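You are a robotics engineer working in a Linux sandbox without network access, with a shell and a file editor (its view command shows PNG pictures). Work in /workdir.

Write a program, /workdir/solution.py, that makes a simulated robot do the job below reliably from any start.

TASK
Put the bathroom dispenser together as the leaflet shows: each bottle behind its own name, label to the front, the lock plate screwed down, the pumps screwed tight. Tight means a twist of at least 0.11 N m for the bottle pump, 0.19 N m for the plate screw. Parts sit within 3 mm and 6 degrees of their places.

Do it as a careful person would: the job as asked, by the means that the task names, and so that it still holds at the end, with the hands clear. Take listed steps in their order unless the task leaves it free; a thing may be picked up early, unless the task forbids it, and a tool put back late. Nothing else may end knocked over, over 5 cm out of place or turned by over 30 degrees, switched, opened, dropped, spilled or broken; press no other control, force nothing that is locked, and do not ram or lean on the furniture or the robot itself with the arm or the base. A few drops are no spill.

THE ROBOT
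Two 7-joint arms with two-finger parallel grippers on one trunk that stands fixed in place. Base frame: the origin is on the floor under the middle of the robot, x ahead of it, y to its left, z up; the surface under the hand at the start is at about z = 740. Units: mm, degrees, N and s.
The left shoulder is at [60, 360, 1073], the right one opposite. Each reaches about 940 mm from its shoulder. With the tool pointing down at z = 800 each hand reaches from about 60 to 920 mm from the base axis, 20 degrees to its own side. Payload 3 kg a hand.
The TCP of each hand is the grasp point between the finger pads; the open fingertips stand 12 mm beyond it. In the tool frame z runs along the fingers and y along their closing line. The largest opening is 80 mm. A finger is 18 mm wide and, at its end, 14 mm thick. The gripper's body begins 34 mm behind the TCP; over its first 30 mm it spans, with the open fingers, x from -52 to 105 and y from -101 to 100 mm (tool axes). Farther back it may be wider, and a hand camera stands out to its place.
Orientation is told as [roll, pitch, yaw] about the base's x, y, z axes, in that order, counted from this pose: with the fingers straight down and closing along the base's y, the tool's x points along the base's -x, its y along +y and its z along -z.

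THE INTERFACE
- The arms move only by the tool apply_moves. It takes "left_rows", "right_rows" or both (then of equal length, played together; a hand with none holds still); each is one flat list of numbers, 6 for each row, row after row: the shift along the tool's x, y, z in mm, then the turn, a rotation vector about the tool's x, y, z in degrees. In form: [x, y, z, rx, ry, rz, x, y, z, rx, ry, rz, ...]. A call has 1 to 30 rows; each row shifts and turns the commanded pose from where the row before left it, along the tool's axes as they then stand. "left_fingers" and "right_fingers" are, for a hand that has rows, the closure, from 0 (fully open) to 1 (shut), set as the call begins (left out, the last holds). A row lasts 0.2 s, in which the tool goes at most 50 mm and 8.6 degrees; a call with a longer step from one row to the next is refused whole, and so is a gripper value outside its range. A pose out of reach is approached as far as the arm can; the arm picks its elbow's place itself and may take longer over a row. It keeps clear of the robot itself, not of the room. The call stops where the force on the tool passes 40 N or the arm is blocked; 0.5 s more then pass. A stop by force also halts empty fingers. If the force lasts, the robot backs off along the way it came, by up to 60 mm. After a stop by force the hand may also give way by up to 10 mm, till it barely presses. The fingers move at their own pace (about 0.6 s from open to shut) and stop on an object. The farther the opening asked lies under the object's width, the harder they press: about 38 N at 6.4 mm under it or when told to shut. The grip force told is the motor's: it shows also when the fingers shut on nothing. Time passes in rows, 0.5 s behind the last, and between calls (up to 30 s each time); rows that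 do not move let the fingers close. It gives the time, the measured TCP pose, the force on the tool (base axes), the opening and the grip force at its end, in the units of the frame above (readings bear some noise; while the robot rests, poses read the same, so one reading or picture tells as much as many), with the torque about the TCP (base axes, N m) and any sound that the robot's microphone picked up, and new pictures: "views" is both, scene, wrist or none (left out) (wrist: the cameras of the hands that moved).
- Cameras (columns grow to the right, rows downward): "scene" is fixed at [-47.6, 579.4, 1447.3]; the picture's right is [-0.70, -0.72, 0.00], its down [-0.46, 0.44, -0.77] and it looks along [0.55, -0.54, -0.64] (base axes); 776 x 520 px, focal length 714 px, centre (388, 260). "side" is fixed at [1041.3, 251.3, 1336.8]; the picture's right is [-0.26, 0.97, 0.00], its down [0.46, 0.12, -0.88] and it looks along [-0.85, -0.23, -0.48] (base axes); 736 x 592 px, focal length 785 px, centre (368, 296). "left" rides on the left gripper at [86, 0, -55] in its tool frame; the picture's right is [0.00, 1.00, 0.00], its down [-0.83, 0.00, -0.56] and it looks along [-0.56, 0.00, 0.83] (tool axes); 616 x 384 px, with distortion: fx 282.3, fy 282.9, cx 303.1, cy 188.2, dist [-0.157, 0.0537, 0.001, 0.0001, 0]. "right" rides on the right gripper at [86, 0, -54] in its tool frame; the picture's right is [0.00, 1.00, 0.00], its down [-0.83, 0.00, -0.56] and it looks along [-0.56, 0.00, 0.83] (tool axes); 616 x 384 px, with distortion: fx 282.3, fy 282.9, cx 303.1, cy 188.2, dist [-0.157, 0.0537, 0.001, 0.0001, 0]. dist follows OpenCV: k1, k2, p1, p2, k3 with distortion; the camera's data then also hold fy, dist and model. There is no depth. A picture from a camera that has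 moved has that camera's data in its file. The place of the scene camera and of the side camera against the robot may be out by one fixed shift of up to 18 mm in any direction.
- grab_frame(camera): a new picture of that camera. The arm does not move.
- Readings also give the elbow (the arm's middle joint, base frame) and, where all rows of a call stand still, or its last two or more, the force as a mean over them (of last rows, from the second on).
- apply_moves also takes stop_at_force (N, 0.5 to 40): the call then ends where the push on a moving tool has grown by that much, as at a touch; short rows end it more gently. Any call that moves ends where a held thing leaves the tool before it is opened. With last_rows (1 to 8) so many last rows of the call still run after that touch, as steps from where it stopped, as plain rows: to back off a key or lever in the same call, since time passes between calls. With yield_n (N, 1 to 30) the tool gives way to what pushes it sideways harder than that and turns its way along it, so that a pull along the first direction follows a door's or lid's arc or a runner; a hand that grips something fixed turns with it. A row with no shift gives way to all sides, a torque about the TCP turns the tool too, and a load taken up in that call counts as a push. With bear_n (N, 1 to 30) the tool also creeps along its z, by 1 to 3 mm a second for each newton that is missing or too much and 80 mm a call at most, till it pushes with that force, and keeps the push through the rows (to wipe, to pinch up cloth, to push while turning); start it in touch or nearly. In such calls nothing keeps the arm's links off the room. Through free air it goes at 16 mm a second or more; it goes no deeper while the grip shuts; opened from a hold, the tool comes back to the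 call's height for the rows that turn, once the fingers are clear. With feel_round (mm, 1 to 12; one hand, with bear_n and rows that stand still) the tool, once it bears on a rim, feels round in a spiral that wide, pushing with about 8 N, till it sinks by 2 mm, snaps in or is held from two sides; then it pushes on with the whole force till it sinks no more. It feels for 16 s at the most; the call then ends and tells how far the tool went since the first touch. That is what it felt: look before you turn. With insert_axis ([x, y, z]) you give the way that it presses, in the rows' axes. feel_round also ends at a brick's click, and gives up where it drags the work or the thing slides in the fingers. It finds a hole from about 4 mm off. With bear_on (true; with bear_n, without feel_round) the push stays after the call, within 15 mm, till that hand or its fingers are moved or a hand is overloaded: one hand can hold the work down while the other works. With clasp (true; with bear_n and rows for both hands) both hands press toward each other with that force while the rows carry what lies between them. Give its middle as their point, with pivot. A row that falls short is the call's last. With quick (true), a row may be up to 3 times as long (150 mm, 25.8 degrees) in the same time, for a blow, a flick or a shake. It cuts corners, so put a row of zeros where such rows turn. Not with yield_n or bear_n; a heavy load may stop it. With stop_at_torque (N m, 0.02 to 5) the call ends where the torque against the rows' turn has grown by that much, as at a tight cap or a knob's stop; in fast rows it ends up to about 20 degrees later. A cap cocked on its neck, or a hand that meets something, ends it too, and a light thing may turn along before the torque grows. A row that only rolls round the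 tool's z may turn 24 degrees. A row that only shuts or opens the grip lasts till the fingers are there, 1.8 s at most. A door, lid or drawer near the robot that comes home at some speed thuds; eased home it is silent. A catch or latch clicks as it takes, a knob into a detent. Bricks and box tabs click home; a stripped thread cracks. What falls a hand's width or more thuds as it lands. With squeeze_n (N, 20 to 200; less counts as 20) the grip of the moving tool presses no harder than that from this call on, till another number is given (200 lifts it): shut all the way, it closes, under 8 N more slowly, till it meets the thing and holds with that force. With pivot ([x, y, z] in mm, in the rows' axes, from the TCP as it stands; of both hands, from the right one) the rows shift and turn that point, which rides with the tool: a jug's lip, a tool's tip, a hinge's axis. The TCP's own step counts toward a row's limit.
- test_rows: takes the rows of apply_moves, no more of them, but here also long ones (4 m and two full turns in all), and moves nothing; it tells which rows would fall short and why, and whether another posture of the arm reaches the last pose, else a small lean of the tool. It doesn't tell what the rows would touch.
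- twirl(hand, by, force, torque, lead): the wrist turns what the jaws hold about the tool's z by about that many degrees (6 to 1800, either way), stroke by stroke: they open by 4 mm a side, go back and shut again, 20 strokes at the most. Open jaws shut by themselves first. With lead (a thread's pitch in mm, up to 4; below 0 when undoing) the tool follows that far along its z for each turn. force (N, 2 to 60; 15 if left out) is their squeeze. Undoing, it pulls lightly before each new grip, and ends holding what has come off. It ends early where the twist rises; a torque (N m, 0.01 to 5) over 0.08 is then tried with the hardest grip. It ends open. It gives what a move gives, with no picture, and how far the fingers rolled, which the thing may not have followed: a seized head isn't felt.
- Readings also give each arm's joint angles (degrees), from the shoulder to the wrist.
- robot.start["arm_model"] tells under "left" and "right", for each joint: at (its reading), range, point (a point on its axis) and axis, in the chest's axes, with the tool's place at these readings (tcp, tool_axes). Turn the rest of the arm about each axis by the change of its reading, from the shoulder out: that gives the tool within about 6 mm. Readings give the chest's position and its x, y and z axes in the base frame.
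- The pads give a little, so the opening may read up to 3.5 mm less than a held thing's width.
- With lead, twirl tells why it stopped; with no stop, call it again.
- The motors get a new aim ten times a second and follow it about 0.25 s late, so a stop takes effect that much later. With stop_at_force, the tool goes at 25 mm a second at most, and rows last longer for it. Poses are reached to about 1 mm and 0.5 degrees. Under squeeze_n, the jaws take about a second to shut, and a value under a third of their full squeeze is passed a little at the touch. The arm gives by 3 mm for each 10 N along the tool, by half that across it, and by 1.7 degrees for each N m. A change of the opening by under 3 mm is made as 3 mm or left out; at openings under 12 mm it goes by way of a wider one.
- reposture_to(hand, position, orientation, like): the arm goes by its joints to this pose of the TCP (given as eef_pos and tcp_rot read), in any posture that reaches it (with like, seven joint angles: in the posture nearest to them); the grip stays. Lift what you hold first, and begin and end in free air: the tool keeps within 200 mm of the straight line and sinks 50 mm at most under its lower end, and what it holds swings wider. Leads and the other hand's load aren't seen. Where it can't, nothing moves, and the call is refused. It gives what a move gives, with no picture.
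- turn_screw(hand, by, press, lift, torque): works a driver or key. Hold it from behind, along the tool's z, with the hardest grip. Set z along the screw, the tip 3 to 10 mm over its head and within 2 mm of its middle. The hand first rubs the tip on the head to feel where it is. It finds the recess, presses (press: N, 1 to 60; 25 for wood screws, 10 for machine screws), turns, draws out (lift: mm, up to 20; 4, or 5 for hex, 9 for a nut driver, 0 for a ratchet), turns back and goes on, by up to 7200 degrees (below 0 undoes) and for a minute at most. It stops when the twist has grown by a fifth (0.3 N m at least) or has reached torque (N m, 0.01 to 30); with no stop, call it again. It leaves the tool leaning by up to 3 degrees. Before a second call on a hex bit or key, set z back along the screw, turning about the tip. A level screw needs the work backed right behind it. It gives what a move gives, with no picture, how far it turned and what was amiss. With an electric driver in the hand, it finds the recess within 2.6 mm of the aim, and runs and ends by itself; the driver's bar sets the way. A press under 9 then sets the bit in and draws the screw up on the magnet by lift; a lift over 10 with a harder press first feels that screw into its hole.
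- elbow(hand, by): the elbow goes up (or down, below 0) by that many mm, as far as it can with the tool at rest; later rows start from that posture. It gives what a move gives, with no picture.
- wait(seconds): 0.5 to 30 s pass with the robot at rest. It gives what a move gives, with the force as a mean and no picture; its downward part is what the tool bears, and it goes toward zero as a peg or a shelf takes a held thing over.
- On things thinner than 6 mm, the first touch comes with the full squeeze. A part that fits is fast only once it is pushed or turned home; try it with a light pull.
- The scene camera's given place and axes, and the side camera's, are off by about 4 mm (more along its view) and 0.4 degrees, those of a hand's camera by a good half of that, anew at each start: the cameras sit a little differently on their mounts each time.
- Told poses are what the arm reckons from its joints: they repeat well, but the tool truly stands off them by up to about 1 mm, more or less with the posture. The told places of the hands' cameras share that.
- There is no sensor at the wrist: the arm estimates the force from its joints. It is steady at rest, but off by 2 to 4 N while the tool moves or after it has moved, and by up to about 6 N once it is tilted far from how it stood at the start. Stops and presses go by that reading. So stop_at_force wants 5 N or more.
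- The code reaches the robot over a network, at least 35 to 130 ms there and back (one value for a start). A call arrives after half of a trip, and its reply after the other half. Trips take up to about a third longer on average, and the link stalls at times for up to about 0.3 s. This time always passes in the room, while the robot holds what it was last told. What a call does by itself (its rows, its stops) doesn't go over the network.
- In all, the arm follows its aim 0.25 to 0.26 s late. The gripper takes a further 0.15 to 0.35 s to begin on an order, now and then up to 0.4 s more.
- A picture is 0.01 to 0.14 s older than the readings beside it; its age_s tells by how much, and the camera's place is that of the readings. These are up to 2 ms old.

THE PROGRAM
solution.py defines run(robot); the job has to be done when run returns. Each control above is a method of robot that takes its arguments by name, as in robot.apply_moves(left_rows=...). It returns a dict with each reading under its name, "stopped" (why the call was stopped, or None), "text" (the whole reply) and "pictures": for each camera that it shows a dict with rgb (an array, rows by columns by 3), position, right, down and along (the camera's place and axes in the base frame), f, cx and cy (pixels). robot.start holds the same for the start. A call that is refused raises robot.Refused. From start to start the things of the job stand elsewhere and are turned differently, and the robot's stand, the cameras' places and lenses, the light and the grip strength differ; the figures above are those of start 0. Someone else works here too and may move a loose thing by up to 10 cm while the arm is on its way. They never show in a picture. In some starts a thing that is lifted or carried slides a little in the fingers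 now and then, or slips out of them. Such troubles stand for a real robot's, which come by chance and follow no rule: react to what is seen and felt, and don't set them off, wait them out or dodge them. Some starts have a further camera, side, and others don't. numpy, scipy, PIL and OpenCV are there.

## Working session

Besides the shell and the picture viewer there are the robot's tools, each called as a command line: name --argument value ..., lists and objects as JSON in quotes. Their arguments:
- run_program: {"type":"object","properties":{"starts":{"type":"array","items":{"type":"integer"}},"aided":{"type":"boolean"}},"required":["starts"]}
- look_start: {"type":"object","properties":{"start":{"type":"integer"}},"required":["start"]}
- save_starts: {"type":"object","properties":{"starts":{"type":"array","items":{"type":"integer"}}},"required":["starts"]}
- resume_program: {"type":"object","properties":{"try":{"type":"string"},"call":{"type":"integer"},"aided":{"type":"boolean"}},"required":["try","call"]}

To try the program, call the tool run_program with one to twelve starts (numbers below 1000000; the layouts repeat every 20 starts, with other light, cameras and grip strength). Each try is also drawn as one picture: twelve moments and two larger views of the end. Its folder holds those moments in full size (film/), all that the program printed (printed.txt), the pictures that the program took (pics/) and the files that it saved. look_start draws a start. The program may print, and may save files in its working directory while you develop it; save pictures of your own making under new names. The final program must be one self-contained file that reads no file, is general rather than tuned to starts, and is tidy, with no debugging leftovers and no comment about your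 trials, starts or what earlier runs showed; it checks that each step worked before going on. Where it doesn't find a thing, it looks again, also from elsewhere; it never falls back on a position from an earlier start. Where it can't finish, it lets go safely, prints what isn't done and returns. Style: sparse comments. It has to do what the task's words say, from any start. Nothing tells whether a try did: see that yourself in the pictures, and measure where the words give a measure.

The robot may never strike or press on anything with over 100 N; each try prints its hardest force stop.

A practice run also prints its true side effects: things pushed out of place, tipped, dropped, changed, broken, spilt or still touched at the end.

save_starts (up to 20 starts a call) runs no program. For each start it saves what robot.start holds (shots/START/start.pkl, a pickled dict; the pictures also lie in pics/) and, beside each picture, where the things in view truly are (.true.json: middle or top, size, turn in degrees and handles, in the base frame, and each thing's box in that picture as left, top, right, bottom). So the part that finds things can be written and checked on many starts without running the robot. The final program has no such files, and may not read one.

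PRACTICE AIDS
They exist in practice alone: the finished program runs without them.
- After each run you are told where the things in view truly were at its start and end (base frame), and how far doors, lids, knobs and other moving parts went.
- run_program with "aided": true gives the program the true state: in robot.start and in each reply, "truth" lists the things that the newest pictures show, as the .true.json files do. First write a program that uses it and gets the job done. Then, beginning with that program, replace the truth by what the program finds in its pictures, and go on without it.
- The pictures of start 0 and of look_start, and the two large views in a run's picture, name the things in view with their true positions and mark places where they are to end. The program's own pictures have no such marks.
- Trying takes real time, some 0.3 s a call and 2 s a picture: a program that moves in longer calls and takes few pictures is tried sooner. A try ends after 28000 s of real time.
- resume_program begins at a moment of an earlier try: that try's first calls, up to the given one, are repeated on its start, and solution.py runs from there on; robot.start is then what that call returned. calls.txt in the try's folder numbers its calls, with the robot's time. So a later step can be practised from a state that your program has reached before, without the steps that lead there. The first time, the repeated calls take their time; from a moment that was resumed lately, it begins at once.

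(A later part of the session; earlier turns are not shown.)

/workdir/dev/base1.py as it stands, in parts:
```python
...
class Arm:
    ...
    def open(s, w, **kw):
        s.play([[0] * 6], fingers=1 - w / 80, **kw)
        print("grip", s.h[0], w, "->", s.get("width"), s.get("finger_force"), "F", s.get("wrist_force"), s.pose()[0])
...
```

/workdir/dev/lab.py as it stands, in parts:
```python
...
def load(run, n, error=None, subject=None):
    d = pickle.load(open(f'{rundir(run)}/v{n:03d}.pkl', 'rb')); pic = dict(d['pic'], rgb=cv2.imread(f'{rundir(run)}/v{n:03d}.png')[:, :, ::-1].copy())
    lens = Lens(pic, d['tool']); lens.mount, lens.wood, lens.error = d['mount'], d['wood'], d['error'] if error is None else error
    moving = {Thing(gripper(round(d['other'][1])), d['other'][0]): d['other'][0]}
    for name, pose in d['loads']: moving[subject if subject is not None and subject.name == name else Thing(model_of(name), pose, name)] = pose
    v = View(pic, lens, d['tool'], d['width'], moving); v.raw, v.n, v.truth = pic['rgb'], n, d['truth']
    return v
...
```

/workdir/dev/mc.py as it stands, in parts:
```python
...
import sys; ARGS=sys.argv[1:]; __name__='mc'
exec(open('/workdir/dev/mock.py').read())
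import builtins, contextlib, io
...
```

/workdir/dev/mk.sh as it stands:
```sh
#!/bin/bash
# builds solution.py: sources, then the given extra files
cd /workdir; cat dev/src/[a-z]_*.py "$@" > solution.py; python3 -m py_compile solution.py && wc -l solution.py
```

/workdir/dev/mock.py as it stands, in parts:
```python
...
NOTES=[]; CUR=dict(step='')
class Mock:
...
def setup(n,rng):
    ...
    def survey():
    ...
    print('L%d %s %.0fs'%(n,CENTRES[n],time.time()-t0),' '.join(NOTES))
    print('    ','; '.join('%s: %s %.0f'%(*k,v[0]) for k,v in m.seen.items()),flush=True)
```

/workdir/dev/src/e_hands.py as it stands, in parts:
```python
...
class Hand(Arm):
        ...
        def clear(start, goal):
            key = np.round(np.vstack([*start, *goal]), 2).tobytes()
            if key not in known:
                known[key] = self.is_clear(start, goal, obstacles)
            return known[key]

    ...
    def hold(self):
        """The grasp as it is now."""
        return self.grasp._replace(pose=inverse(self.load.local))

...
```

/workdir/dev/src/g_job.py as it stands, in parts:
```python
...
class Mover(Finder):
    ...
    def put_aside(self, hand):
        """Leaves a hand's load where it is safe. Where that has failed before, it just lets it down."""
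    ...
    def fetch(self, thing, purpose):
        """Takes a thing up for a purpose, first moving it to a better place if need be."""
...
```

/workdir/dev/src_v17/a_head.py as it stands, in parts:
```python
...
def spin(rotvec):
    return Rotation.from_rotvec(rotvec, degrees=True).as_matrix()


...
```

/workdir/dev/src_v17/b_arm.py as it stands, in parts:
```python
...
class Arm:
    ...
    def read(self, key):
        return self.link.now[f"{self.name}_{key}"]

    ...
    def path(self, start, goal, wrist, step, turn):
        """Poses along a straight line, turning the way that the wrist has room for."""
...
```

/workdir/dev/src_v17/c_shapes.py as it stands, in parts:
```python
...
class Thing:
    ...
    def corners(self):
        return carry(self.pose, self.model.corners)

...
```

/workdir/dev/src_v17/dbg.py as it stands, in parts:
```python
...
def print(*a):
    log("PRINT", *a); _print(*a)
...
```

```bash
cd /workdir; cat /tmp/m4.txt /tmp/m17.txt; cat > dev/t_shed.py <<'EOF'
import sys; sys.argv=sys.argv[:1]
__name__='x'
exec(open('/workdir/dev/mock.py').read())
for n,kind in ((4,'pump'),(17,'screw'),(10,'bottle'),(2,'plate'),(18,'pump')):
    m,job=setup(n,np.random.default_rng(n)); job.survey(); NOTES.clear()
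    t={'pump':job.pumps[0],'screw':job.screws[0],'bottle':job.bottles[2],'plate':job.plate}[kind]
    hand=job.fetch(t,anything)
    if kind=='pump': t.local=(spin(Y*50)@t.local[0],spin(Y*50)@t.local[1]); hand.grasp=hand.hold._replace(rough=True)
    hand.burdened=True
    t0=time.time(); job.put_aside(hand)
    print(n,kind,hand.name,'middle',t.middle-job.board.p,'lowest',t.corners[:,2].min(),'%.1fs'%(time.time()-t0),'; '.join('%s: %s %.0f'%(*k,v[0]) for k,v in m.seen.items()))
EOF
timeout 250 python dev/t_shed.py
```

```text
L4 (378, 0) 40s lotion:r0.8 shampo:r2.8 lock p:r1.4 shower:l0.3 lock p:r2.6 screw:r3.8 screw:r1.0 screw:r5.3 screwd:l0.7 pump:r0.1 pump:l0.8 pump:l2.5
     lay_plate: right hand hits shower gel bottle -0; start_screw: right load hits stands -0; hand_over: hands near 13; set_pump: right load hits stands -6; set_pump: left load hits stands -6
src:234: UserWarning: Gimbal lock detected. Setting third angle to zero since it is not possible to uniquely determine all angles.
L17 (578, 0) 47s lotion:l0.3 shampo:l0.0 lock p:l0.2 shower:l5.6 lock p:l2.1 screw:r3.3 screw:l0.8 screw:l4.0 screwd:l0.7 screwd:r1.9 pump:r0.0 pump:r0.0 pump:r0.3
     seat_bottle: left hand hits lotion bottle -0; lay_plate: left load hits shampoo bottle -2; lay_plate: left load hits shower gel bottle -2; lay_plate: left load hits lotion bottle -2; lay_plate: left hand hits shower gel bottle -0; start_screw: right load hits stands -0; hand_over: hands near 13; set_pump: right load hits stands -6
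4 pump left middle [-60.     0.    28.12] lowest 727.000093079526 0.7s : left load hits stands -6
17 screw right middle [-60.   -0.   -3.7] lowest 738.299939999999 0.9s : right load hits stands -0
10 bottle left middle [-60.   0.  44.] lowest 727.0000900000011 1.9s 
2 plate left middle [-30.    0.    5.5] lowest 752.9999930066689 0.7s : left load hits holder -2; : left load hits screwdriver -2
18 pump right middle [-60.    -0.    28.12] lowest 727.0000003048513 0.7s : right load hits stands -6
```

```bash
cd /workdir; dev/mk.sh; cp solution.py dev/final_v1.py; grep -n "truth\|open(" solution.py
```

```text
2844 solution.py
```

run_program --starts '[144,145,146,147,148,149,150,151,152,153,154,155]'

```text
start 144: the program ran to its end; ended at 1930 s after 1097 calls; force stops 0; side effects: none; picture: runs/077_start144/film.png
truly, at the start (base frame, mm): shampoo dispenser bottle middle [303.0, 300.0, 817.0], turned -90.0 degrees; shower gel dispenser bottle middle [455.0, 308.0, 817.0], turned -112.0 degrees; lotion dispenser bottle middle [356.0, 224.0, 817.0], turned 163.0 degrees; lock plate middle [358.0, 0.0, 764.0], turned -90.0 degrees; bottle pump middle [301.0, -205.0, 823.0], turned -90.0 degrees; bottle pump middle [346.0, -266.0, 764.0], turned -79.0 degrees; bottle pump middle [431.0, -225.0, 823.0], turned -90.0 degrees; plate screw middle [263.0, 207.0, 753.0], turned 87.0 degrees; plate screw middle [278.0, 85.0, 762.0], turned -90.0 degrees; dispenser leaflet middle [640.0, -24.0, 873.0], turned -91.0 degrees; dispenser holder middle [463.0, 0.0, 811.0], turned -90.0 degrees; dispenser job board middle [378.0, 0.0, 800.0], turned -90.0 degrees
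truly, at the end (base frame, mm): shampoo dispenser bottle middle [463.0, 70.0, 829.0], turned -91.0 degrees; shower gel dispenser bottle middle [462.0, 0.0, 829.0], turned -91.0 degrees; lotion dispenser bottle middle [462.0, -70.0, 829.0], turned -91.0 degrees; lock plate middle [463.0, 1.0, 875.0], turned -90.0 degrees; bottle pump middle [456.0, 1.0, 860.0], turned -91.0 degrees; bottle pump middle [456.0, 70.0, 860.0], turned -90.0 degrees; bottle pump middle [456.0, -69.0, 860.0], turned -91.0 degrees; plate screw middle [463.0, 122.0, 873.0], turned -27.0 degrees; plate screw middle [462.0, -122.0, 873.0], turned 102.0 degrees; dispenser leaflet middle [640.0, -24.0, 873.0], turned -91.0 degrees; dispenser holder middle [462.0, 0.0, 811.0], turned -90.0 degrees; dispenser job board middle [378.0, 0.0, 800.0], turned -90.0 degrees; cross screwdriver middle [279.0, -58.0, 765.0], turned -87.0 degrees
Could not put in the left screw: the right arm was stopped: out of reach.
Could not put a pump on the shampoo bottle: the left arm was stopped: out of reach.

start 145: the program ran to its end; ended at 1595 s after 966 calls; force stops 0; side effects: none; picture: runs/077_start145/film.png
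truly, at the start (base frame, mm): shampoo dispenser bottle middle [386.0, 278.0, 817.0], turned -65.0 degrees; shower gel dispenser bottle middle [548.0, 290.0, 817.0], turned -90.0 degrees; lotion dispenser bottle middle [468.0, 205.0, 817.0], turned -90.0 degrees; lock plate middle [458.0, 0.0, 764.0], turned -90.0 degrees; bottle pump middle [401.0, -205.0, 823.0], turned -90.0 degrees; bottle pump middle [441.0, -295.0, 823.0], turned -90.0 degrees; bottle pump middle [531.0, -225.0, 823.0], turned -90.0 degrees; plate screw middle [378.0, 145.0, 762.0], turned -90.0 degrees; plate screw middle [378.0, 85.0, 762.0], turned -90.0 degrees; dispenser holder middle [563.0, 0.0, 811.0], turned -90.0 degrees; cross screwdriver middle [378.0, -60.0, 765.0], turned -90.0 degrees; dispenser job board middle [478.0, 0.0, 800.0], turned -90.0 degrees; dispenser leaflet middle [738.0, 17.0, 873.0], turned -91.0 degrees
truly, at the end (base frame, mm): shampoo dispenser bottle middle [562.0, 70.0, 829.0], turned -92.0 degrees; shower gel dispenser bottle middle [562.0, 0.0, 829.0], turned -91.0 degrees; lotion dispenser bottle middle [561.0, -70.0, 829.0], turned -91.0 degrees; lock plate middle [562.0, 1.0, 875.0], turned -90.0 degrees; bottle pump middle [555.0, 1.0, 860.0], turned -92.0 degrees; bottle pump middle [556.0, 70.0, 860.0], turned -90.0 degrees; bottle pump middle [555.0, -70.0, 860.0], turned -92.0 degrees; plate screw middle [563.0, 122.0, 873.0], turned 95.0 degrees; plate screw middle [561.0, -122.0, 873.0], turned 109.0 degrees; dispenser leaflet middle [738.0, 17.0, 873.0], turned -91.0 degrees; dispenser holder middle [562.0, 0.0, 811.0], turned -90.0 degrees; dispenser job board middle [478.0, 0.0, 800.0], turned -90.0 degrees; cross screwdriver middle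 [378.0, -60.0, 765.0], turned -89.0 degrees

start 146: the program ran to its end; ended at 1489 s after 902 calls; force stops 0; side effects: none; picture: runs/077_start146/film.png
truly, at the start (base frame, mm): shampoo dispenser bottle middle [403.0, 350.0, 817.0], turned -90.0 degrees; shower gel dispenser bottle middle [548.0, 340.0, 817.0], turned -90.0 degrees; lotion dispenser bottle middle [468.0, 255.0, 817.0], turned -90.0 degrees; lock plate middle [458.0, 50.0, 764.0], turned -90.0 degrees; bottle pump middle [401.0, -155.0, 823.0], turned -90.0 degrees; bottle pump middle [441.0, -245.0, 823.0], turned -90.0 degrees; bottle pump middle [531.0, -175.0, 823.0], turned -90.0 degrees; plate screw middle [378.0, 195.0, 762.0], turned -90.0 degrees; plate screw middle [378.0, 135.0, 762.0], turned -90.0 degrees; dispenser leaflet middle [732.0, 8.0, 873.0], turned -90.0 degrees; dispenser holder middle [563.0, 50.0, 811.0], turned -90.0 degrees; dispenser job board middle [478.0, 50.0, 800.0], turned -90.0 degrees
truly, at the end (base frame, mm): shampoo dispenser bottle middle [563.0, 120.0, 829.0], turned -91.0 degrees; shower gel dispenser bottle middle [563.0, 50.0, 829.0], turned -91.0 degrees; lotion dispenser bottle middle [562.0, -20.0, 829.0], turned -91.0 degrees; lock plate middle [563.0, 50.0, 875.0], turned -90.0 degrees; bottle pump middle [556.0, 50.0, 860.0], turned -92.0 degrees; bottle pump middle [556.0, 120.0, 860.0], turned -92.0 degrees; bottle pump middle [556.0, -20.0, 860.0], turned -91.0 degrees; plate screw middle [563.0, 172.0, 873.0], turned 110.0 degrees; plate screw middle [562.0, -72.0, 873.0], turned 105.0 degrees; dispenser leaflet middle [732.0, 8.0, 873.0], turned -90.0 degrees; dispenser holder middle [563.0, 50.0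, 811.0], turned -90.0 degrees; dispenser job board middle [478.0, 50.0, 800.0], turned -90.0 degrees; cross screwdriver middle [379.0, -11.0, 765.0], turned -91.0 degrees

start 147: the program ran to its end; ended at 1956 s after 1084 calls; force stops 1, the hardest at 40 N; side effects: none; picture: runs/077_start147/film.png
truly, at the start (base frame, mm): shampoo dispenser bottle middle [353.0, 200.0, 817.0], turned -90.0 degrees; shower gel dispenser bottle middle [498.0, 190.0, 817.0], turned -90.0 degrees; lotion dispenser bottle middle [418.0, 105.0, 817.0], turned -90.0 degrees; lock plate middle [408.0, -100.0, 764.0], turned -90.0 degrees; bottle pump middle [351.0, -305.0, 823.0], turned -90.0 degrees; bottle pump middle [404.0, -345.0, 764.0], turned 59.0 degrees; bottle pump middle [481.0, -325.0, 823.0], turned -90.0 degrees; plate screw middle [328.0, 45.0, 762.0], turned -90.0 degrees; plate screw middle [328.0, -15.0, 762.0], turned -90.0 degrees; dispenser leaflet middle [684.0, -82.0, 873.0], turned -91.0 degrees; dispenser holder middle [513.0, -100.0, 811.0], turned -90.0 degrees; cross screwdriver middle [328.0, -160.0, 765.0], turned -90.0 degrees; dispenser job board middle [428.0, -100.0, 800.0], turned -90.0 degrees
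truly, at the end (base frame, mm): shampoo dispenser bottle middle [515.0, -31.0, 829.0], turned -91.0 degrees; shower gel dispenser bottle middle [515.0, -101.0, 829.0], turned -91.0 degrees; lotion dispenser bottle middle [515.0, -171.0, 829.0], turned -91.0 degrees; lock plate middle [516.0, -100.0, 875.0], turned -90.0 degrees; bottle pump middle [508.0, -101.0, 860.0], turned -89.0 degrees; bottle pump middle [508.0, -31.0, 860.0], turned -91.0 degrees; bottle pump middle [508.0, -171.0, 860.0], turned -89.0 degrees; plate screw middle [515.0, 21.0, 873.0], turned 127.0 degrees; plate screw middle [515.0, -223.0, 873.0], turned 109.0 degrees; dispenser leaflet middle [684.0, -82.0, 873.0], turned -91.0 degrees; dispenser holder middle [515.0, -101.0, 811.0], turned -90.0 degrees; dispenser job board middle [428.0, -100.0, 800.0], turned -90.0 degrees; cross screwdriver middle [325.0, -159.0, 765.0], turned -93.0 degrees
Could not tighten the left screw: the right arm was stopped: stopped in row 20 (right hand): the held thing left the tool; the commanded pose is now the measured one.
Could not put a pump on the shampoo bottle: the pump slipped in the fingers.

start 148: the program ran to its end; ended at 1032 s after 540 calls; force stops 0; side effects: none; picture: runs/077_start148/film.png
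truly, at the start (base frame, mm): shampoo dispenser bottle middle [403.0, 250.0, 817.0], turned -90.0 degrees; shower gel dispenser bottle middle [548.0, 240.0, 817.0], turned -90.0 degrees; lotion dispenser bottle middle [468.0, 155.0, 817.0], turned -90.0 degrees; lock plate middle [458.0, -50.0, 764.0], turned -90.0 degrees; bottle pump middle [401.0, -255.0, 823.0], turned -90.0 degrees; bottle pump middle [458.0, -322.0, 764.0], turned -166.0 degrees; bottle pump middle [531.0, -275.0, 823.0], turned -90.0 degrees; plate screw middle [378.0, 95.0, 762.0], turned -90.0 degrees; plate screw middle [378.0, 35.0, 762.0], turned -90.0 degrees; dispenser holder middle [563.0, -50.0, 811.0], turned -90.0 degrees; dispenser leaflet middle [735.0, -50.0, 873.0], turned -90.0 degrees; dispenser job board middle [478.0, -50.0, 800.0], turned -90.0 degrees; cross screwdriver middle [378.0, -110.0, 765.0], turned -90.0 degrees
truly, at the end (base frame, mm): shampoo dispenser bottle middle [563.0, 20.0, 829.0], turned -90.0 degrees; shower gel dispenser bottle middle [563.0, -50.0, 829.0], turned -90.0 degrees; lotion dispenser bottle middle [562.0, -121.0, 829.0], turned -90.0 degrees; lock plate middle [563.0, -50.0, 875.0], turned -90.0 degrees; bottle pump middle [401.0, -255.0, 823.0], turned -90.0 degrees; bottle pump middle [458.0, -322.0, 764.0], turned -166.0 degrees; bottle pump middle [531.0, -275.0, 823.0], turned -90.0 degrees; plate screw middle [563.0, -172.0, 875.0], turned -132.0 degrees; plate screw middle [532.0, -207.0, 753.0], turned -7.0 degrees
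Could not lay the lock plate aside: the left arm was stopped: stopped in row 4 (left hand): the held thing left the tool; the commanded pose is now the measured one.
Could not put in the right screw: the right arm was stopped: stopped in row 25 (right hand): the held thing left the tool; the commanded pose is now the measured one.
Could not put in the left screw: no hand can get at the screw.
Could not put in the left screw: no hand can get at the screw.
Could not put in the left screw: no hand can get at the screw.
Could not put in the left screw: no hand can get at the screw.
Could not put in the left screw: no hand can get at the screw.
Could not put in the left screw: no hand can get at the screw.
Could not put in the left screw: no hand can get at the screw.
Could not put in the left screw: no hand can get at the screw.
Could not put in the left screw: no hand can get at the screw.
Could not put in the left screw: no hand can get at the screw.
Could not put in the left screw: no hand can get at the screw.
Not done: put in the left screw; turn in the left screw; turn in the right screw; tighten the right screw; tighten the left screw; put a pump on the lotion bottle; tighten the pump on the lotion bottle; put a pump on the shower gel bottle; tighten the pump on the shower gel bottle; put a pump on the shampoo bottle; tighten the pump on the shampoo bottle; look the dispenser over.

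start 149: the program ran to its end; ended at 1888 s after 1181 calls; force stops 0; side effects: none; picture: runs/077_start149/film.png
truly, at the start (base frame, mm): shampoo dispenser bottle middle [449.0, 175.0, 817.0], turned 82.0 degrees; shower gel dispenser bottle middle [598.0, 190.0, 817.0], turned -90.0 degrees; lotion dispenser bottle middle [518.0, 105.0, 817.0], turned -90.0 degrees; lock plate middle [508.0, -100.0, 764.0], turned -90.0 degrees; bottle pump middle [451.0, -305.0, 823.0], turned -90.0 degrees; bottle pump middle [491.0, -395.0, 823.0], turned -90.0 degrees; bottle pump middle [581.0, -325.0, 823.0], turned -90.0 degrees; plate screw middle [447.0, 88.0, 754.0], turned -56.0 degrees; plate screw middle [428.0, -15.0, 762.0], turned -90.0 degrees; cross screwdriver middle [428.0, -160.0, 765.0], turned -90.0 degrees; dispenser holder middle [613.0, -100.0, 811.0], turned -90.0 degrees; dispenser job board middle [528.0, -100.0, 800.0], turned -90.0 degrees; dispenser leaflet middle [785.0, -100.0, 873.0], turned -90.0 degrees
truly, at the end (base frame, mm): shampoo dispenser bottle middle [619.0, -30.0, 829.0], turned -92.0 degrees; shower gel dispenser bottle middle [619.0, -100.0, 829.0], turned -92.0 degrees; lotion dispenser bottle middle [618.0, -170.0, 829.0], turned -91.0 degrees; lock plate middle [619.0, -99.0, 875.0], turned -91.0 degrees; bottle pump middle [612.0, -100.0, 860.0], turned -90.0 degrees; bottle pump middle [613.0, -30.0, 860.0], turned -93.0 degrees; bottle pump middle [611.0, -170.0, 860.0], turned -91.0 degrees; plate screw middle [620.0, 22.0, 873.0], turned -16.0 degrees; plate screw middle [618.0, -222.0, 873.0], turned 111.0 degrees; dispenser leaflet middle [785.0, -100.0, 873.0], turned -90.0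 degrees; dispenser holder middle [619.0, -100.0, 811.0], turned -91.0 degrees; dispenser job board middle [529.0, -100.0, 800.0], turned -90.0 degrees; cross screwdriver middle [427.0, -159.0, 765.0], turned -90.0 degrees
Could not lay the lock plate: the lock plate is not where it was.
Could not put in the left screw: the screw does not find the hole in the plate.

start 150: the program ran to its end; ended at 1759 s after 1032 calls; force stops 0; side effects: none; picture: runs/077_start150/film.png
truly, at the start (base frame, mm): shampoo dispenser bottle middle [366.0, 266.0, 817.0], turned -163.0 degrees; shower gel dispenser bottle middle [498.0, 240.0, 817.0], turned -90.0 degrees; lotion dispenser bottle middle [400.0, 158.0, 817.0], turned -26.0 degrees; lock plate middle [408.0, -50.0, 764.0], turned -90.0 degrees; bottle pump middle [351.0, -255.0, 823.0], turned -90.0 degrees; bottle pump middle [395.0, -316.0, 764.0], turned -94.0 degrees; bottle pump middle [481.0, -275.0, 823.0], turned -90.0 degrees; plate screw middle [338.0, 137.0, 753.0], turned 128.0 degrees; plate screw middle [354.0, 50.0, 753.0], turned 142.0 degrees; dispenser leaflet middle [685.0, -50.0, 873.0], turned -90.0 degrees; dispenser holder middle [513.0, -50.0, 811.0], turned -90.0 degrees; dispenser job board middle [428.0, -50.0, 800.0], turned -90.0 degrees
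truly, at the end (base frame, mm): shampoo dispenser bottle middle [512.0, 20.0, 829.0], turned -91.0 degrees; shower gel dispenser bottle middle [513.0, -50.0, 829.0], turned -91.0 degrees; lotion dispenser bottle middle [513.0, -120.0, 829.0], turned -91.0 degrees; lock plate middle [512.0, -50.0, 875.0], turned -90.0 degrees; bottle pump middle [506.0, -50.0, 860.0], turned -87.0 degrees; bottle pump middle [506.0, 20.0, 860.0], turned -91.0 degrees; bottle pump middle [506.0, -120.0, 860.0], turned -90.0 degrees; plate screw middle [512.0, 72.0, 873.0], turned -14.0 degrees; plate screw middle [513.0, -172.0, 873.0], turned 5.0 degrees; dispenser leaflet middle [685.0, -50.0, 873.0], turned -90.0 degrees; dispenser holder middle [513.0, -50.0, 811.0], turned -90.0 degrees; dispenser job board middle [428.0, -50.0, 800.0], turned -90.0 degrees; cross screwdriver middle [330.0, -108.0, 765.0], turned -89.0 degrees

start 151: the program ran to its end; ended at 1749 s after 1017 calls; force stops 0; side effects: none; picture: runs/077_start151/film.png
truly, at the start (base frame, mm): shampoo dispenser bottle middle [407.0, 184.0, 817.0], turned 38.0 degrees; shower gel dispenser bottle middle [568.0, 206.0, 817.0], turned -123.0 degrees; lotion dispenser bottle middle [468.0, 105.0, 817.0], turned -90.0 degrees; lock plate middle [458.0, -100.0, 764.0], turned -90.0 degrees; bottle pump middle [401.0, -305.0, 823.0], turned -90.0 degrees; bottle pump middle [463.0, -365.0, 764.0], turned 90.0 degrees; bottle pump middle [531.0, -325.0, 823.0], turned -90.0 degrees; plate screw middle [378.0, 45.0, 762.0], turned -90.0 degrees; plate screw middle [378.0, -15.0, 762.0], turned -90.0 degrees; cross screwdriver middle [378.0, -160.0, 765.0], turned -90.0 degrees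; dispenser holder middle [563.0, -100.0, 811.0], turned -90.0 degrees; dispenser leaflet middle [739.0, -108.0, 873.0], turned -90.0 degrees; dispenser job board middle [478.0, -100.0, 800.0], turned -90.0 degrees
truly, at the end (base frame, mm): shampoo dispenser bottle middle [564.0, -30.0, 829.0], turned -92.0 degrees; shower gel dispenser bottle middle [563.0, -100.0, 829.0], turned -91.0 degrees; lotion dispenser bottle middle [563.0, -170.0, 829.0], turned -91.0 degrees; lock plate middle [563.0, -99.0, 875.0], turned -91.0 degrees; bottle pump middle [556.0, -100.0, 860.0], turned -92.0 degrees; bottle pump middle [557.0, -30.0, 860.0], turned -89.0 degrees; bottle pump middle [556.0, -170.0, 860.0], turned -91.0 degrees; plate screw middle [564.0, 22.0, 873.0], turned 148.0 degrees; plate screw middle [562.0, -222.0, 873.0], turned -140.0 degrees; dispenser leaflet middle [739.0, -108.0, 873.0], turned -90.0 degrees; dispenser holder middle [563.0, -100.0, 811.0], turned -90.0 degrees; dispenser job board middle [478.0, -100.0, 800.0], turned -90.0 degrees; cross screwdriver middle [379.0, -159.0, 765.0], turned -90.0 degrees

start 152: the program ran to its end; ended at 1773 s after 995 calls; force stops 0; side effects: none; picture: runs/077_start152/film.png
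truly, at the start (base frame, mm): shampoo dispenser bottle middle [353.0, 200.0, 817.0], turned -90.0 degrees; shower gel dispenser bottle middle [498.0, 190.0, 817.0], turned -90.0 degrees; lotion dispenser bottle middle [427.0, 87.0, 817.0], turned -136.0 degrees; lock plate middle [408.0, -100.0, 764.0], turned -90.0 degrees; bottle pump middle [351.0, -305.0, 823.0], turned -90.0 degrees; bottle pump middle [392.0, -373.0, 764.0], turned -105.0 degrees; bottle pump middle [481.0, -325.0, 823.0], turned -90.0 degrees; plate screw middle [328.0, 45.0, 762.0], turned -90.0 degrees; plate screw middle [328.0, -15.0, 762.0], turned -90.0 degrees; dispenser leaflet middle [685.0, -112.0, 873.0], turned -90.0 degrees; dispenser holder middle [513.0, -100.0, 811.0], turned -90.0 degrees; dispenser job board middle [428.0, -100.0, 800.0], turned -90.0 degrees; cross screwdriver middle [328.0, -160.0, 765.0], turned -90.0 degrees
truly, at the end (base frame, mm): shampoo dispenser bottle middle [515.0, -30.0, 829.0], turned -91.0 degrees; shower gel dispenser bottle middle [515.0, -100.0, 829.0], turned -91.0 degrees; lotion dispenser bottle middle [515.0, -170.0, 829.0], turned -91.0 degrees; lock plate middle [515.0, -100.0, 875.0], turned -90.0 degrees; bottle pump middle [508.0, -100.0, 860.0], turned -91.0 degrees; bottle pump middle [508.0, -30.0, 860.0], turned -92.0 degrees; bottle pump middle [508.0, -170.0, 860.0], turned -90.0 degrees; plate screw middle [515.0, 22.0, 873.0], turned 109.0 degrees; plate screw middle [515.0, -222.0, 873.0], turned 103.0 degrees; dispenser leaflet middle [685.0, -112.0, 873.0], turned -90.0 degrees; dispenser holder middle [515.0, -100.0, 811.0], turned -90.0 degrees; dispenser job board middle [428.0, -100.0, 800.0], turned -90.0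 degrees; cross screwdriver middle [329.0, -159.0, 765.0], turned -89.0 degrees

start 153: the program ran to its end; ended at 1682 s after 1013 calls; force stops 0; side effects: none; picture: runs/077_start153/film.png
truly, at the start (base frame, mm): shampoo dispenser bottle middle [414.0, 183.0, 817.0], turned 51.0 degrees; shower gel dispenser bottle middle [548.0, 190.0, 817.0], turned -90.0 degrees; lotion dispenser bottle middle [482.0, 83.0, 817.0], turned 127.0 degrees; lock plate middle [458.0, -100.0, 764.0], turned -90.0 degrees; bottle pump middle [401.0, -305.0, 823.0], turned -90.0 degrees; bottle pump middle [465.0, -360.0, 764.0], turned -75.0 degrees; bottle pump middle [531.0, -325.0, 823.0], turned -90.0 degrees; plate screw middle [378.0, 45.0, 762.0], turned -90.0 degrees; plate screw middle [378.0, -15.0, 762.0], turned -90.0 degrees; dispenser leaflet middle [736.0, -129.0, 873.0], turned -92.0 degrees; dispenser holder middle [563.0, -100.0, 811.0], turned -90.0 degrees; cross screwdriver middle [378.0, -160.0, 765.0], turned -90.0 degrees; dispenser job board middle [478.0, -100.0, 800.0], turned -90.0 degrees
truly, at the end (base frame, mm): shampoo dispenser bottle middle [563.0, -30.0, 829.0], turned -91.0 degrees; shower gel dispenser bottle middle [563.0, -100.0, 829.0], turned -91.0 degrees; lotion dispenser bottle middle [563.0, -170.0, 829.0], turned -91.0 degrees; lock plate middle [563.0, -101.0, 875.0], turned -90.0 degrees; bottle pump middle [556.0, -100.0, 860.0], turned -91.0 degrees; bottle pump middle [556.0, -30.0, 860.0], turned -90.0 degrees; bottle pump middle [556.0, -170.0, 860.0], turned -89.0 degrees; plate screw middle [563.0, 22.0, 873.0], turned 114.0 degrees; plate screw middle [563.0, -222.0, 873.0], turned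 46.0 degrees; dispenser leaflet middle [736.0, -129.0, 873.0], turned -92.0 degrees; dispenser holder middle [563.0, -100.0, 811.0], turned -90.0 degrees; dispenser job board middle [478.0, -100.0, 800.0], turned -90.0 degrees; cross screwdriver middle [378.0, -158.0, 765.0], turned -90.0 degrees

start 154: the program ran to its end; ended at 2287 s after 1110 calls; force stops 0; side effects: bathset driver on the floor; picture: runs/077_start154/film.png
truly, at the start (base frame, mm): shampoo dispenser bottle middle [403.0, 150.0, 817.0], turned -90.0 degrees; shower gel dispenser bottle middle [548.0, 140.0, 817.0], turned -90.0 degrees; lotion dispenser bottle middle [458.0, 43.0, 817.0], turned 147.0 degrees; lock plate middle [458.0, -150.0, 764.0], turned -90.0 degrees; bottle pump middle [401.0, -355.0, 823.0], turned -90.0 degrees; bottle pump middle [441.0, -445.0, 823.0], turned -90.0 degrees; bottle pump middle [531.0, -375.0, 823.0], turned -90.0 degrees; plate screw middle [378.0, -5.0, 762.0], turned -90.0 degrees; plate screw middle [378.0, -65.0, 762.0], turned -90.0 degrees; dispenser holder middle [563.0, -150.0, 811.0], turned -90.0 degrees; dispenser leaflet middle [737.0, -143.0, 873.0], turned -90.0 degrees; dispenser job board middle [478.0, -150.0, 800.0], turned -90.0 degrees; cross screwdriver middle [378.0, -210.0, 765.0], turned -90.0 degrees
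truly, at the end (base frame, mm): shampoo dispenser bottle middle [562.0, -81.0, 829.0], turned -90.0 degrees; shower gel dispenser bottle middle [562.0, -150.0, 829.0], turned -90.0 degrees; lotion dispenser bottle middle [562.0, -221.0, 829.0], turned -90.0 degrees; lock plate middle [562.0, -151.0, 875.0], turned -90.0 degrees; bottle pump middle [400.0, -357.0, 823.0], turned -80.0 degrees; bottle pump middle [441.0, -445.0, 823.0], turned -90.0 degrees; bottle pump middle [531.0, -375.0, 823.0], turned -90.0 degrees; plate screw middle [562.0, -28.0, 873.0], turned -137.0 degrees; plate screw middle [563.0, -272.0, 873.0], turned 113.0 degrees
Could not seat the shower gel bottle: the right arm was stopped: stopped in row 6 (right hand): the held thing left the tool; the commanded pose is now the measured one.
Could not lay the lock plate: the right arm was stopped: stopped in row 5 (right hand): the held thing left the tool; the commanded pose is now the measured one.
Could not tighten the left screw: the screwdriver slipped in the fingers.
Could not tighten the left screw: the screwdriver can't be passed to the left hand.
Could not tighten the left screw: the screwdriver can't be passed to the left hand.
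Could not take stock: the screwdriver was not found.
Could not tighten the left screw: the screwdriver was not found.
Could not tighten the left screw: the screwdriver was not found.
Could not tighten the left screw: the screwdriver was not found.
Could not tighten the left screw: the screwdriver was not found.
Could not tighten the left screw: the screwdriver was not found.
Could not tighten the left screw: the screwdriver was not found.
Could not tighten the left screw: the screwdriver was not found.
Could not tighten the left screw: the screwdriver was not found.
Not done: tighten the left screw; put the screwdriver back; put a pump on the lotion bottle; tighten the pump on the lotion bottle; put a pump on the shower gel bottle; tighten the pump on the shower gel bottle; put a pump on the shampoo bottle; tighten the pump on the shampoo bottle; look the dispenser over.

start 155: the program ran to its end; ended at 1745 s after 1048 calls; force stops 0; side effects: none; picture: runs/077_start155/film.png
truly, at the start (base frame, mm): shampoo dispenser bottle middle [403.0, 300.0, 817.0], turned -90.0 degrees; shower gel dispenser bottle middle [539.0, 271.0, 817.0], turned 93.0 degrees; lotion dispenser bottle middle [468.0, 205.0, 817.0], turned -90.0 degrees; lock plate middle [458.0, 0.0, 764.0], turned -90.0 degrees; bottle pump middle [401.0, -205.0, 823.0], turned -90.0 degrees; bottle pump middle [441.0, -295.0, 823.0], turned -90.0 degrees; bottle pump middle [531.0, -225.0, 823.0], turned -90.0 degrees; plate screw middle [359.0, 184.0, 754.0], turned 144.0 degrees; plate screw middle [378.0, 85.0, 762.0], turned -90.0 degrees; dispenser leaflet middle [739.0, -82.0, 873.0], turned -90.0 degrees; dispenser holder middle [563.0, 0.0, 811.0], turned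 -90.0 degrees; dispenser job board middle [478.0, 0.0, 800.0], turned -90.0 degrees; cross screwdriver middle [378.0, -60.0, 765.0], turned -90.0 degrees
truly, at the end (base frame, mm): shampoo dispenser bottle middle [565.0, 71.0, 829.0], turned -92.0 degrees; shower gel dispenser bottle middle [564.0, 1.0, 829.0], turned -92.0 degrees; lotion dispenser bottle middle [563.0, -69.0, 829.0], turned -92.0 degrees; lock plate middle [565.0, 1.0, 875.0], turned -91.0 degrees; bottle pump middle [557.0, 1.0, 860.0], turned -92.0 degrees; bottle pump middle [558.0, 71.0, 860.0], turned -91.0 degrees; bottle pump middle [556.0, -69.0, 860.0], turned -91.0 degrees; plate screw middle [566.0, 123.0, 873.0], turned -50.0 degrees; plate screw middle [562.0, -121.0, 873.0], turned 105.0 degrees; dispenser leaflet middle [739.0, -82.0, 873.0], turned -90.0 degrees; dispenser holder middle [564.0, 1.0, 811.0], turned -91.0 degrees; dispenser job board middle [478.0, 0.0, 800.0], turned -90.0 degrees; cross screwdriver middle [378.0, -61.0, 765.0], turned -90.0 degrees
Could not seat the lotion bottle: the left arm was stopped: stopped in row 5 (left hand): the held thing left the tool; the commanded pose is now the measured one.
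Could not lay the lock plate aside: the right arm was stopped: stopped in row 9 (right hand): the held thing left the tool; the commanded pose is now the measured one.
```

```bash
cd /workdir/runs; tail -n 3 077_start148/calls.txt | cut -c1-300; ls 077_start148/pics | tail -n 8; ls 077_start148/film
```

```text
538 1028.3 s apply_moves
539 1031.0 s apply_moves
540 1031.8 s apply_moves
566_right.json
566_right.png
568_right.json
568_right.png
580_right.json
580_right.png
582_right.json
582_right.png
00_0s.png
01_39s.png
02_83s.png
03_107s.png
04_162s.png
05_229s.png
06_322s.png
07_453s.png
08_632s.png
09_755s.png
10_902s.png
11_1032s.png
```

View /workdir/runs/077_start148/film.png

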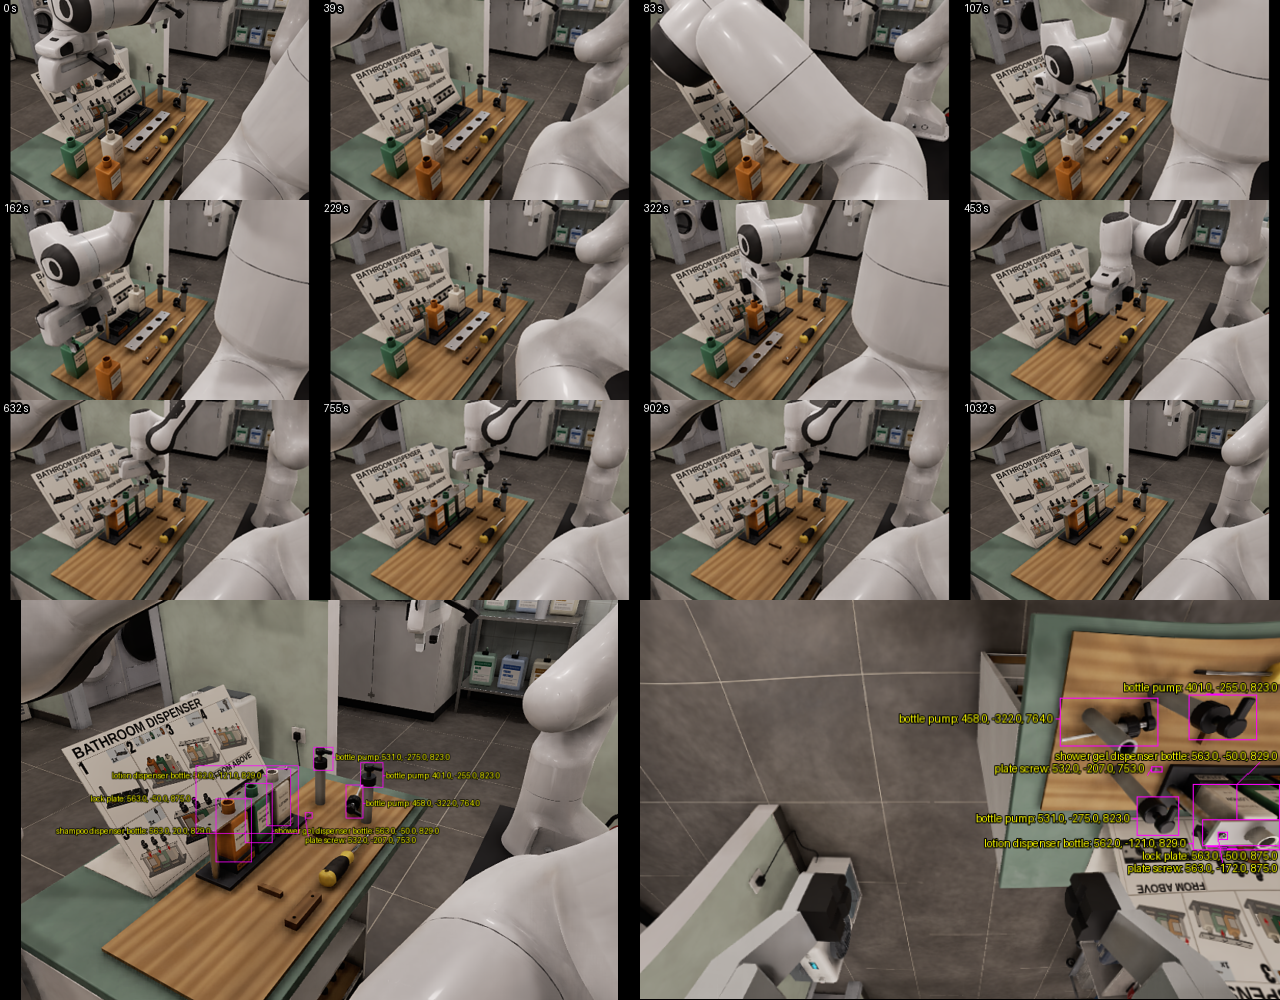

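View /workdir/runs/077_start154/film.png

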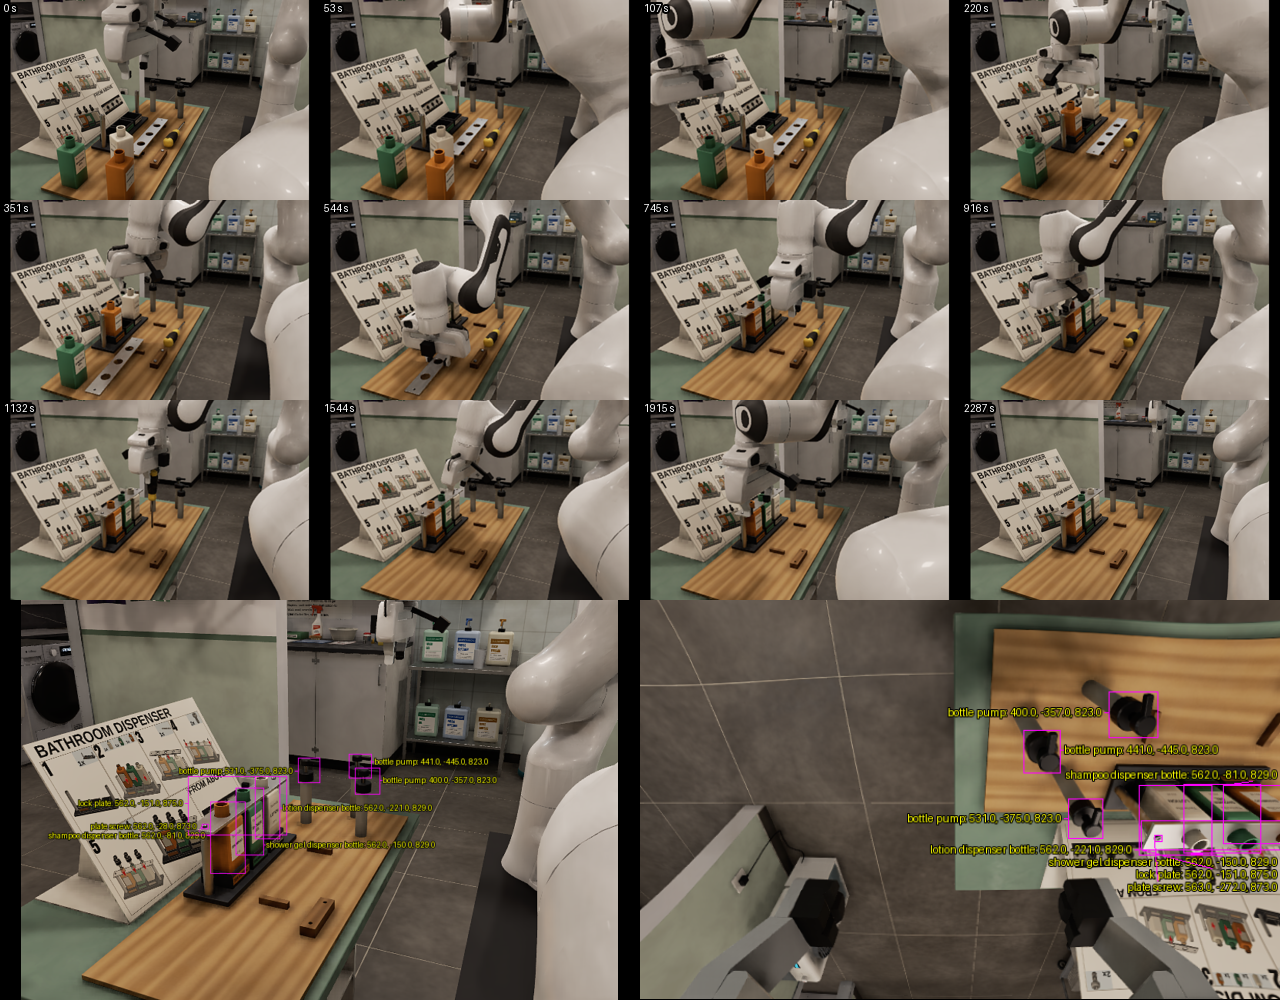

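```bash
cd /workdir/runs/077_start154; cat printed.txt | head -12; awk '$2>1125 && $2<1420' calls.txt | head -150 | cut -c1-160 | awk '{printf "%s ", $0; if (NR%5==0) print ""}'; echo; python3 - <<'EOF'
import glob,json,os
fs=sorted(glob.glob('pics/*.json'),key=lambda f:int(os.path.basename(f).split('_')[0]))
print(len(fs)); print(open(fs[120]).read()[:600])
for f in fs:
    n=int(os.path.basename(f).split('_')[0])
    if 700<n<960:
        j=json.load(open(f)); print(os.path.basename(f),[round(v) for v in j['position']],[round(v,2) for v in j['along']], j.get('time'))
EOF
```

```text
Could not seat the shower gel bottle: the right arm was stopped: stopped in row 6 (right hand): the held thing left the tool; the commanded pose is now the measured one.
Could not lay the lock plate: the right arm was stopped: stopped in row 5 (right hand): the held thing left the tool; the commanded pose is now the measured one.
Could not tighten the left screw: the screwdriver slipped in the fingers.
Could not tighten the left screw: the screwdriver can't be passed to the left hand.
Could not tighten the left screw: the screwdriver can't be passed to the left hand.
Could not take stock: the screwdriver was not found.
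Could not tighten the left screw: the screwdriver was not found.
Could not tighten the left screw: the screwdriver was not found.
Could not tighten the left screw: the screwdriver was not found.
Could not tighten the left screw: the screwdriver was not found.
Could not tighten the left screw: the screwdriver was not found.
Could not tighten the left screw: the screwdriver was not found.
685 1125.2 s apply_moves 686 1126.6 s apply_moves 687 1127.8 s apply_moves 688 1131.6 s apply_moves 689 1132.4 s apply_moves 
690 1137.9 s apply_moves 691 1139.1 s apply_moves 692 1139.9 s apply_moves 693 1141.1 s apply_moves 694 1142.0 s apply_moves 
695 1143.2 s apply_moves 696 1144.0 s apply_moves 697 1145.4 s apply_moves 698 1146.3 s apply_moves 699 1156.5 s apply_moves 
700 1161.3 s apply_moves 701 1162.9 s apply_moves 702 1164.2 s apply_moves 703 1165.0 s apply_moves 704 1166.2 s apply_moves 
705 1167.0 s apply_moves 706 1167.8 s apply_moves 707 1169.0 s apply_moves 708 1169.8 s apply_moves 709 1170.9 s apply_moves 
710 1171.7 s apply_moves 711 1172.9 s apply_moves 712 1174.5 s apply_moves 713 1175.3 s apply_moves 714 1176.6 s apply_moves 
715 1177.4 s apply_moves 716 1178.6 s apply_moves 717 1179.4 s apply_moves 718 1180.2 s apply_moves 719 1181.5 s apply_moves 
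720 1182.3 s apply_moves 721 1183.3 s apply_moves 722 1184.1 s apply_moves 723 1185.3 s apply_moves 724 1186.4 s apply_moves 
725 1187.2 s apply_moves 726 1191.2 s apply_moves 727 1196.2 s apply_moves 728 1197.6 s apply_moves 729 1198.8 s apply_moves 
730 1200.1 s apply_moves 731 1202.5 s apply_moves 732 1204.7 s apply_moves 733 1205.5 s apply_moves 734 1207.5 s apply_moves 
735 1208.3 s apply_moves 736 1211.3 s apply_moves 737 1212.1 s apply_moves 738 1222.3 s apply_moves 739 1223.2 s apply_moves 
740 1226.2 s apply_moves 741 1227.0 s apply_moves 742 1230.0 s apply_moves 743 1230.8 s apply_moves 744 1241.1 s apply_moves 
745 1241.9 s apply_moves 746 1247.0 s apply_moves 747 1247.8 s apply_moves 748 1253.0 s apply_moves 749 1254.3 s apply_moves 
750 1259.2 s reposture_to 751 1262.0 s apply_moves 752 1262.8 s apply_moves 753 1274.0 s apply_moves 754 1277.0 s apply_moves 
755 1277.8 s apply_moves 756 1280.8 s apply_moves 757 1281.6 s apply_moves 758 1286.9 s apply_moves 759 1287.8 s apply_moves 
760 1297.0 s apply_moves 761 1297.9 s apply_moves 762 1299.1 s apply_moves 763 1299.9 s apply_moves 764 1301.1 s apply_moves 
765 1302.0 s apply_moves 766 1303.2 s apply_moves 767 1304.0 s apply_moves 768 1306.9 s apply_moves 769 1309.9 s apply_moves 
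770 1310.7 s apply_moves 771 1312.4 s apply_moves 772 1313.2 s apply_moves 773 1317.0 s apply_moves 774 1317.8 s apply_moves 
775 1320.8 s apply_moves 776 1321.6 s apply_moves 777 1330.7 s apply_moves 778 1331.6 s apply_moves 779 1334.6 s apply_moves 
780 1335.4 s apply_moves 781 1338.4 s apply_moves 782 1339.3 s apply_moves 783 1348.9 s apply_moves 784 1349.8 s apply_moves 
785 1354.9 s apply_moves 786 1355.7 s apply_moves 787 1358.6 s apply_moves 788 1359.5 s apply_moves 789 1370.2 s apply_moves 
790 1372.1 s elbow 791 1373.0 s apply_moves 792 1379.0 s apply_moves 793 1379.8 s apply_moves 794 1385.8 s apply_moves 
795 1389.5 s apply_moves 796 1390.4 s apply_moves 797 1393.3 s apply_moves 798 1394.1 s apply_moves 799 1399.3 s apply_moves 
800 1400.1 s apply_moves 801 1408.8 s apply_moves 802 1409.7 s apply_moves 803 1410.9 s apply_moves 804 1411.7 s apply_moves 
805 1412.9 s apply_moves 806 1413.9 s apply_moves 807 1415.9 s apply_moves 808 1416.7 s apply_moves 
258
{"position": [532.3, -413.4, 1035.5], "right": [-0.1492, -0.9888, -0.0098], "down": [-0.8166, 0.1176, 0.565], "along": [-0.5575, 0.0923, -0.825], "f": 282.3, "cx": 303.1, "cy": 188.2, "fy": 282.9, "dist": [-0.157, 0.0537, 0.001, 0.0001, 0], "model": "radial", "age_s": 0.026}
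708_right.json [391, -140, 1052] [0.57, 0.53, -0.63] None
711_right.json [391, -95, 1001] [0.57, 0.52, -0.63] None
719_right.json [520, -195, 1025] [-0.48, 0.29, -0.83] None
725_right.json [627, -324, 1126] [-0.39, 0.41, -0.83] None
731_right.json [640, -308, 1119] [-0.47, 0.3, -0.83] None
747_right.json [532, -163, 1026] [-0.55, 0.09, -0.83] None
756_right.json [646, -52, 1173] [-0.56, 0.09, -0.82] None
759_left.json [429, -76, 965] [0.65, -0.38, -0.66] None
768_right.json [532, -413, 1036] [-0.56, 0.09, -0.82] None
771_left.json [406, -156, 965] [0.75, 0.0, -0.67] None
780_right.json [532, -413, 1033] [-0.56, 0.09, -0.83] None
783_left.json [405, -155, 964] [0.75, 0.0, -0.67] None
792_right.json [433, -185, 1043] [0.0, 0.28, -0.96] None
794_right.json [522, -302, 982] [-0.37, 0.64, -0.67] None
796_right.json [585, -63, 983] [-0.65, -0.37, -0.67] None
798_right.json [597, -151, 1018] [-0.56, 0.0, -0.83] None
800_right.json [479, -327, 982] [0.0, 0.74, -0.67] None
802_right.json [360, -151, 1018] [0.56, -0.0, -0.83] None
804_right.json [444, -371, 1043] [0.28, 0.0, -0.96] None
806_right.json [685, -369, 1021] [-0.75, 0.0, -0.67] None
812_right.json [478, -546, 982] [0.0, 0.74, -0.67] None
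815_left.json [478, 244, 981] [0.0, -0.75, -0.67] None
817_left.json [596, 68, 1018] [-0.56, 0.0, -0.83] None
819_left.json [360, 69, 1018] [0.56, -0.0, -0.83] None
830_right.json [405, -155, 964] [0.74, -0.0, -0.67] None
832_right.json [398, -151, 1042] [0.28, -0.0, -0.96] None
834_right.json [522, -302, 983] [-0.37, 0.64, -0.67] None
837_right.json [585, -62, 982] [-0.65, -0.37, -0.66] None
839_right.json [596, -150, 1019] [-0.56, -0.0, -0.83] None
841_right.json [478, -326, 983] [0.0, 0.74, -0.67] None
843_right.json [359, -152, 1018] [0.56, 0.0, -0.83] None
845_right.json [443, -371, 1043] [0.28, 0.0, -0.96] None
847_right.json [685, -369, 1022] [-0.74, 0.0, -0.67] None
849_right.json [478, -545, 984] [0.0, 0.74, -0.67] None
852_right.json [304, -193, 1010] [0.24, 0.14, -0.96] None
854_right.json [470, -94, 965] [-0.65, -0.37, -0.67] None
857_left.json [478, 245, 982] [-0.0, -0.74, -0.67] None
860_left.json [595, 69, 1018] [-0.56, 0.0, -0.83] None
862_left.json [360, 69, 1018] [0.56, 0.0, -0.83] None
873_right.json [405, -155, 965] [0.74, -0.0, -0.67] None
875_right.json [315, -174, 1042] [0.14, 0.24, -0.96] None
877_right.json [507, -144, 982] [-0.75, -0.0, -0.67] None
879_right.json [419, 9, 982] [-0.37, -0.65, -0.67] None
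881_right.json [595, -151, 1019] [-0.56, 0.0, -0.83] None
883_right.json [478, -326, 984] [0.0, 0.74, -0.67] None
885_right.json [360, -150, 1019] [0.56, -0.01, -0.83] None
888_right.json [443, -372, 1043] [0.28, 0.0, -0.96] None
890_right.json [685, -370, 1021] [-0.75, 0.0, -0.66] None
892_right.json [478, -546, 982] [0.0, 0.74, -0.67] None
895_left.json [444, 68, 1043] [0.28, -0.0, -0.96] None
899_left.json [653, 70, 982] [-0.75, 0.0, -0.66] None
903_left.json [479, 244, 982] [-0.0, -0.74, -0.67] None
916_right.json [406, -154, 964] [0.74, -0.0, -0.67] None
918_right.json [291, -144, 1091] [0.28, 0.0, -0.96] None
920_right.json [507, -143, 981] [-0.75, -0.01, -0.66] None
922_right.json [418, 9, 982] [-0.38, -0.65, -0.66] None
924_right.json [596, -150, 1019] [-0.56, -0.0, -0.83] None
926_right.json [478, -327, 982] [0.0, 0.75, -0.67] None
928_right.json [359, -150, 1019] [0.56, -0.01, -0.83] None
930_right.json [444, -372, 1042] [0.28, -0.0, -0.96] None
932_right.json [685, -370, 1021] [-0.74, 0.0, -0.67] None
934_right.json [479, -546, 983] [-0.0, 0.74, -0.67] None
937_right.json [303, -194, 1012] [0.24, 0.14, -0.96] None
939_right.json [469, -94, 964] [-0.65, -0.37, -0.67] None
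943_left.json [478, 244, 982] [0.0, -0.74, -0.67] None
945_left.json [595, 69, 1018] [-0.56, -0.0, -0.83] None
947_left.json [360, 69, 1018] [0.56, -0.0, -0.83] None
949_left.json [237, 293, 1041] [0.24, -0.14, -0.96] None
951_left.json [423, 184, 980] [-0.65, 0.37, -0.67] None
```

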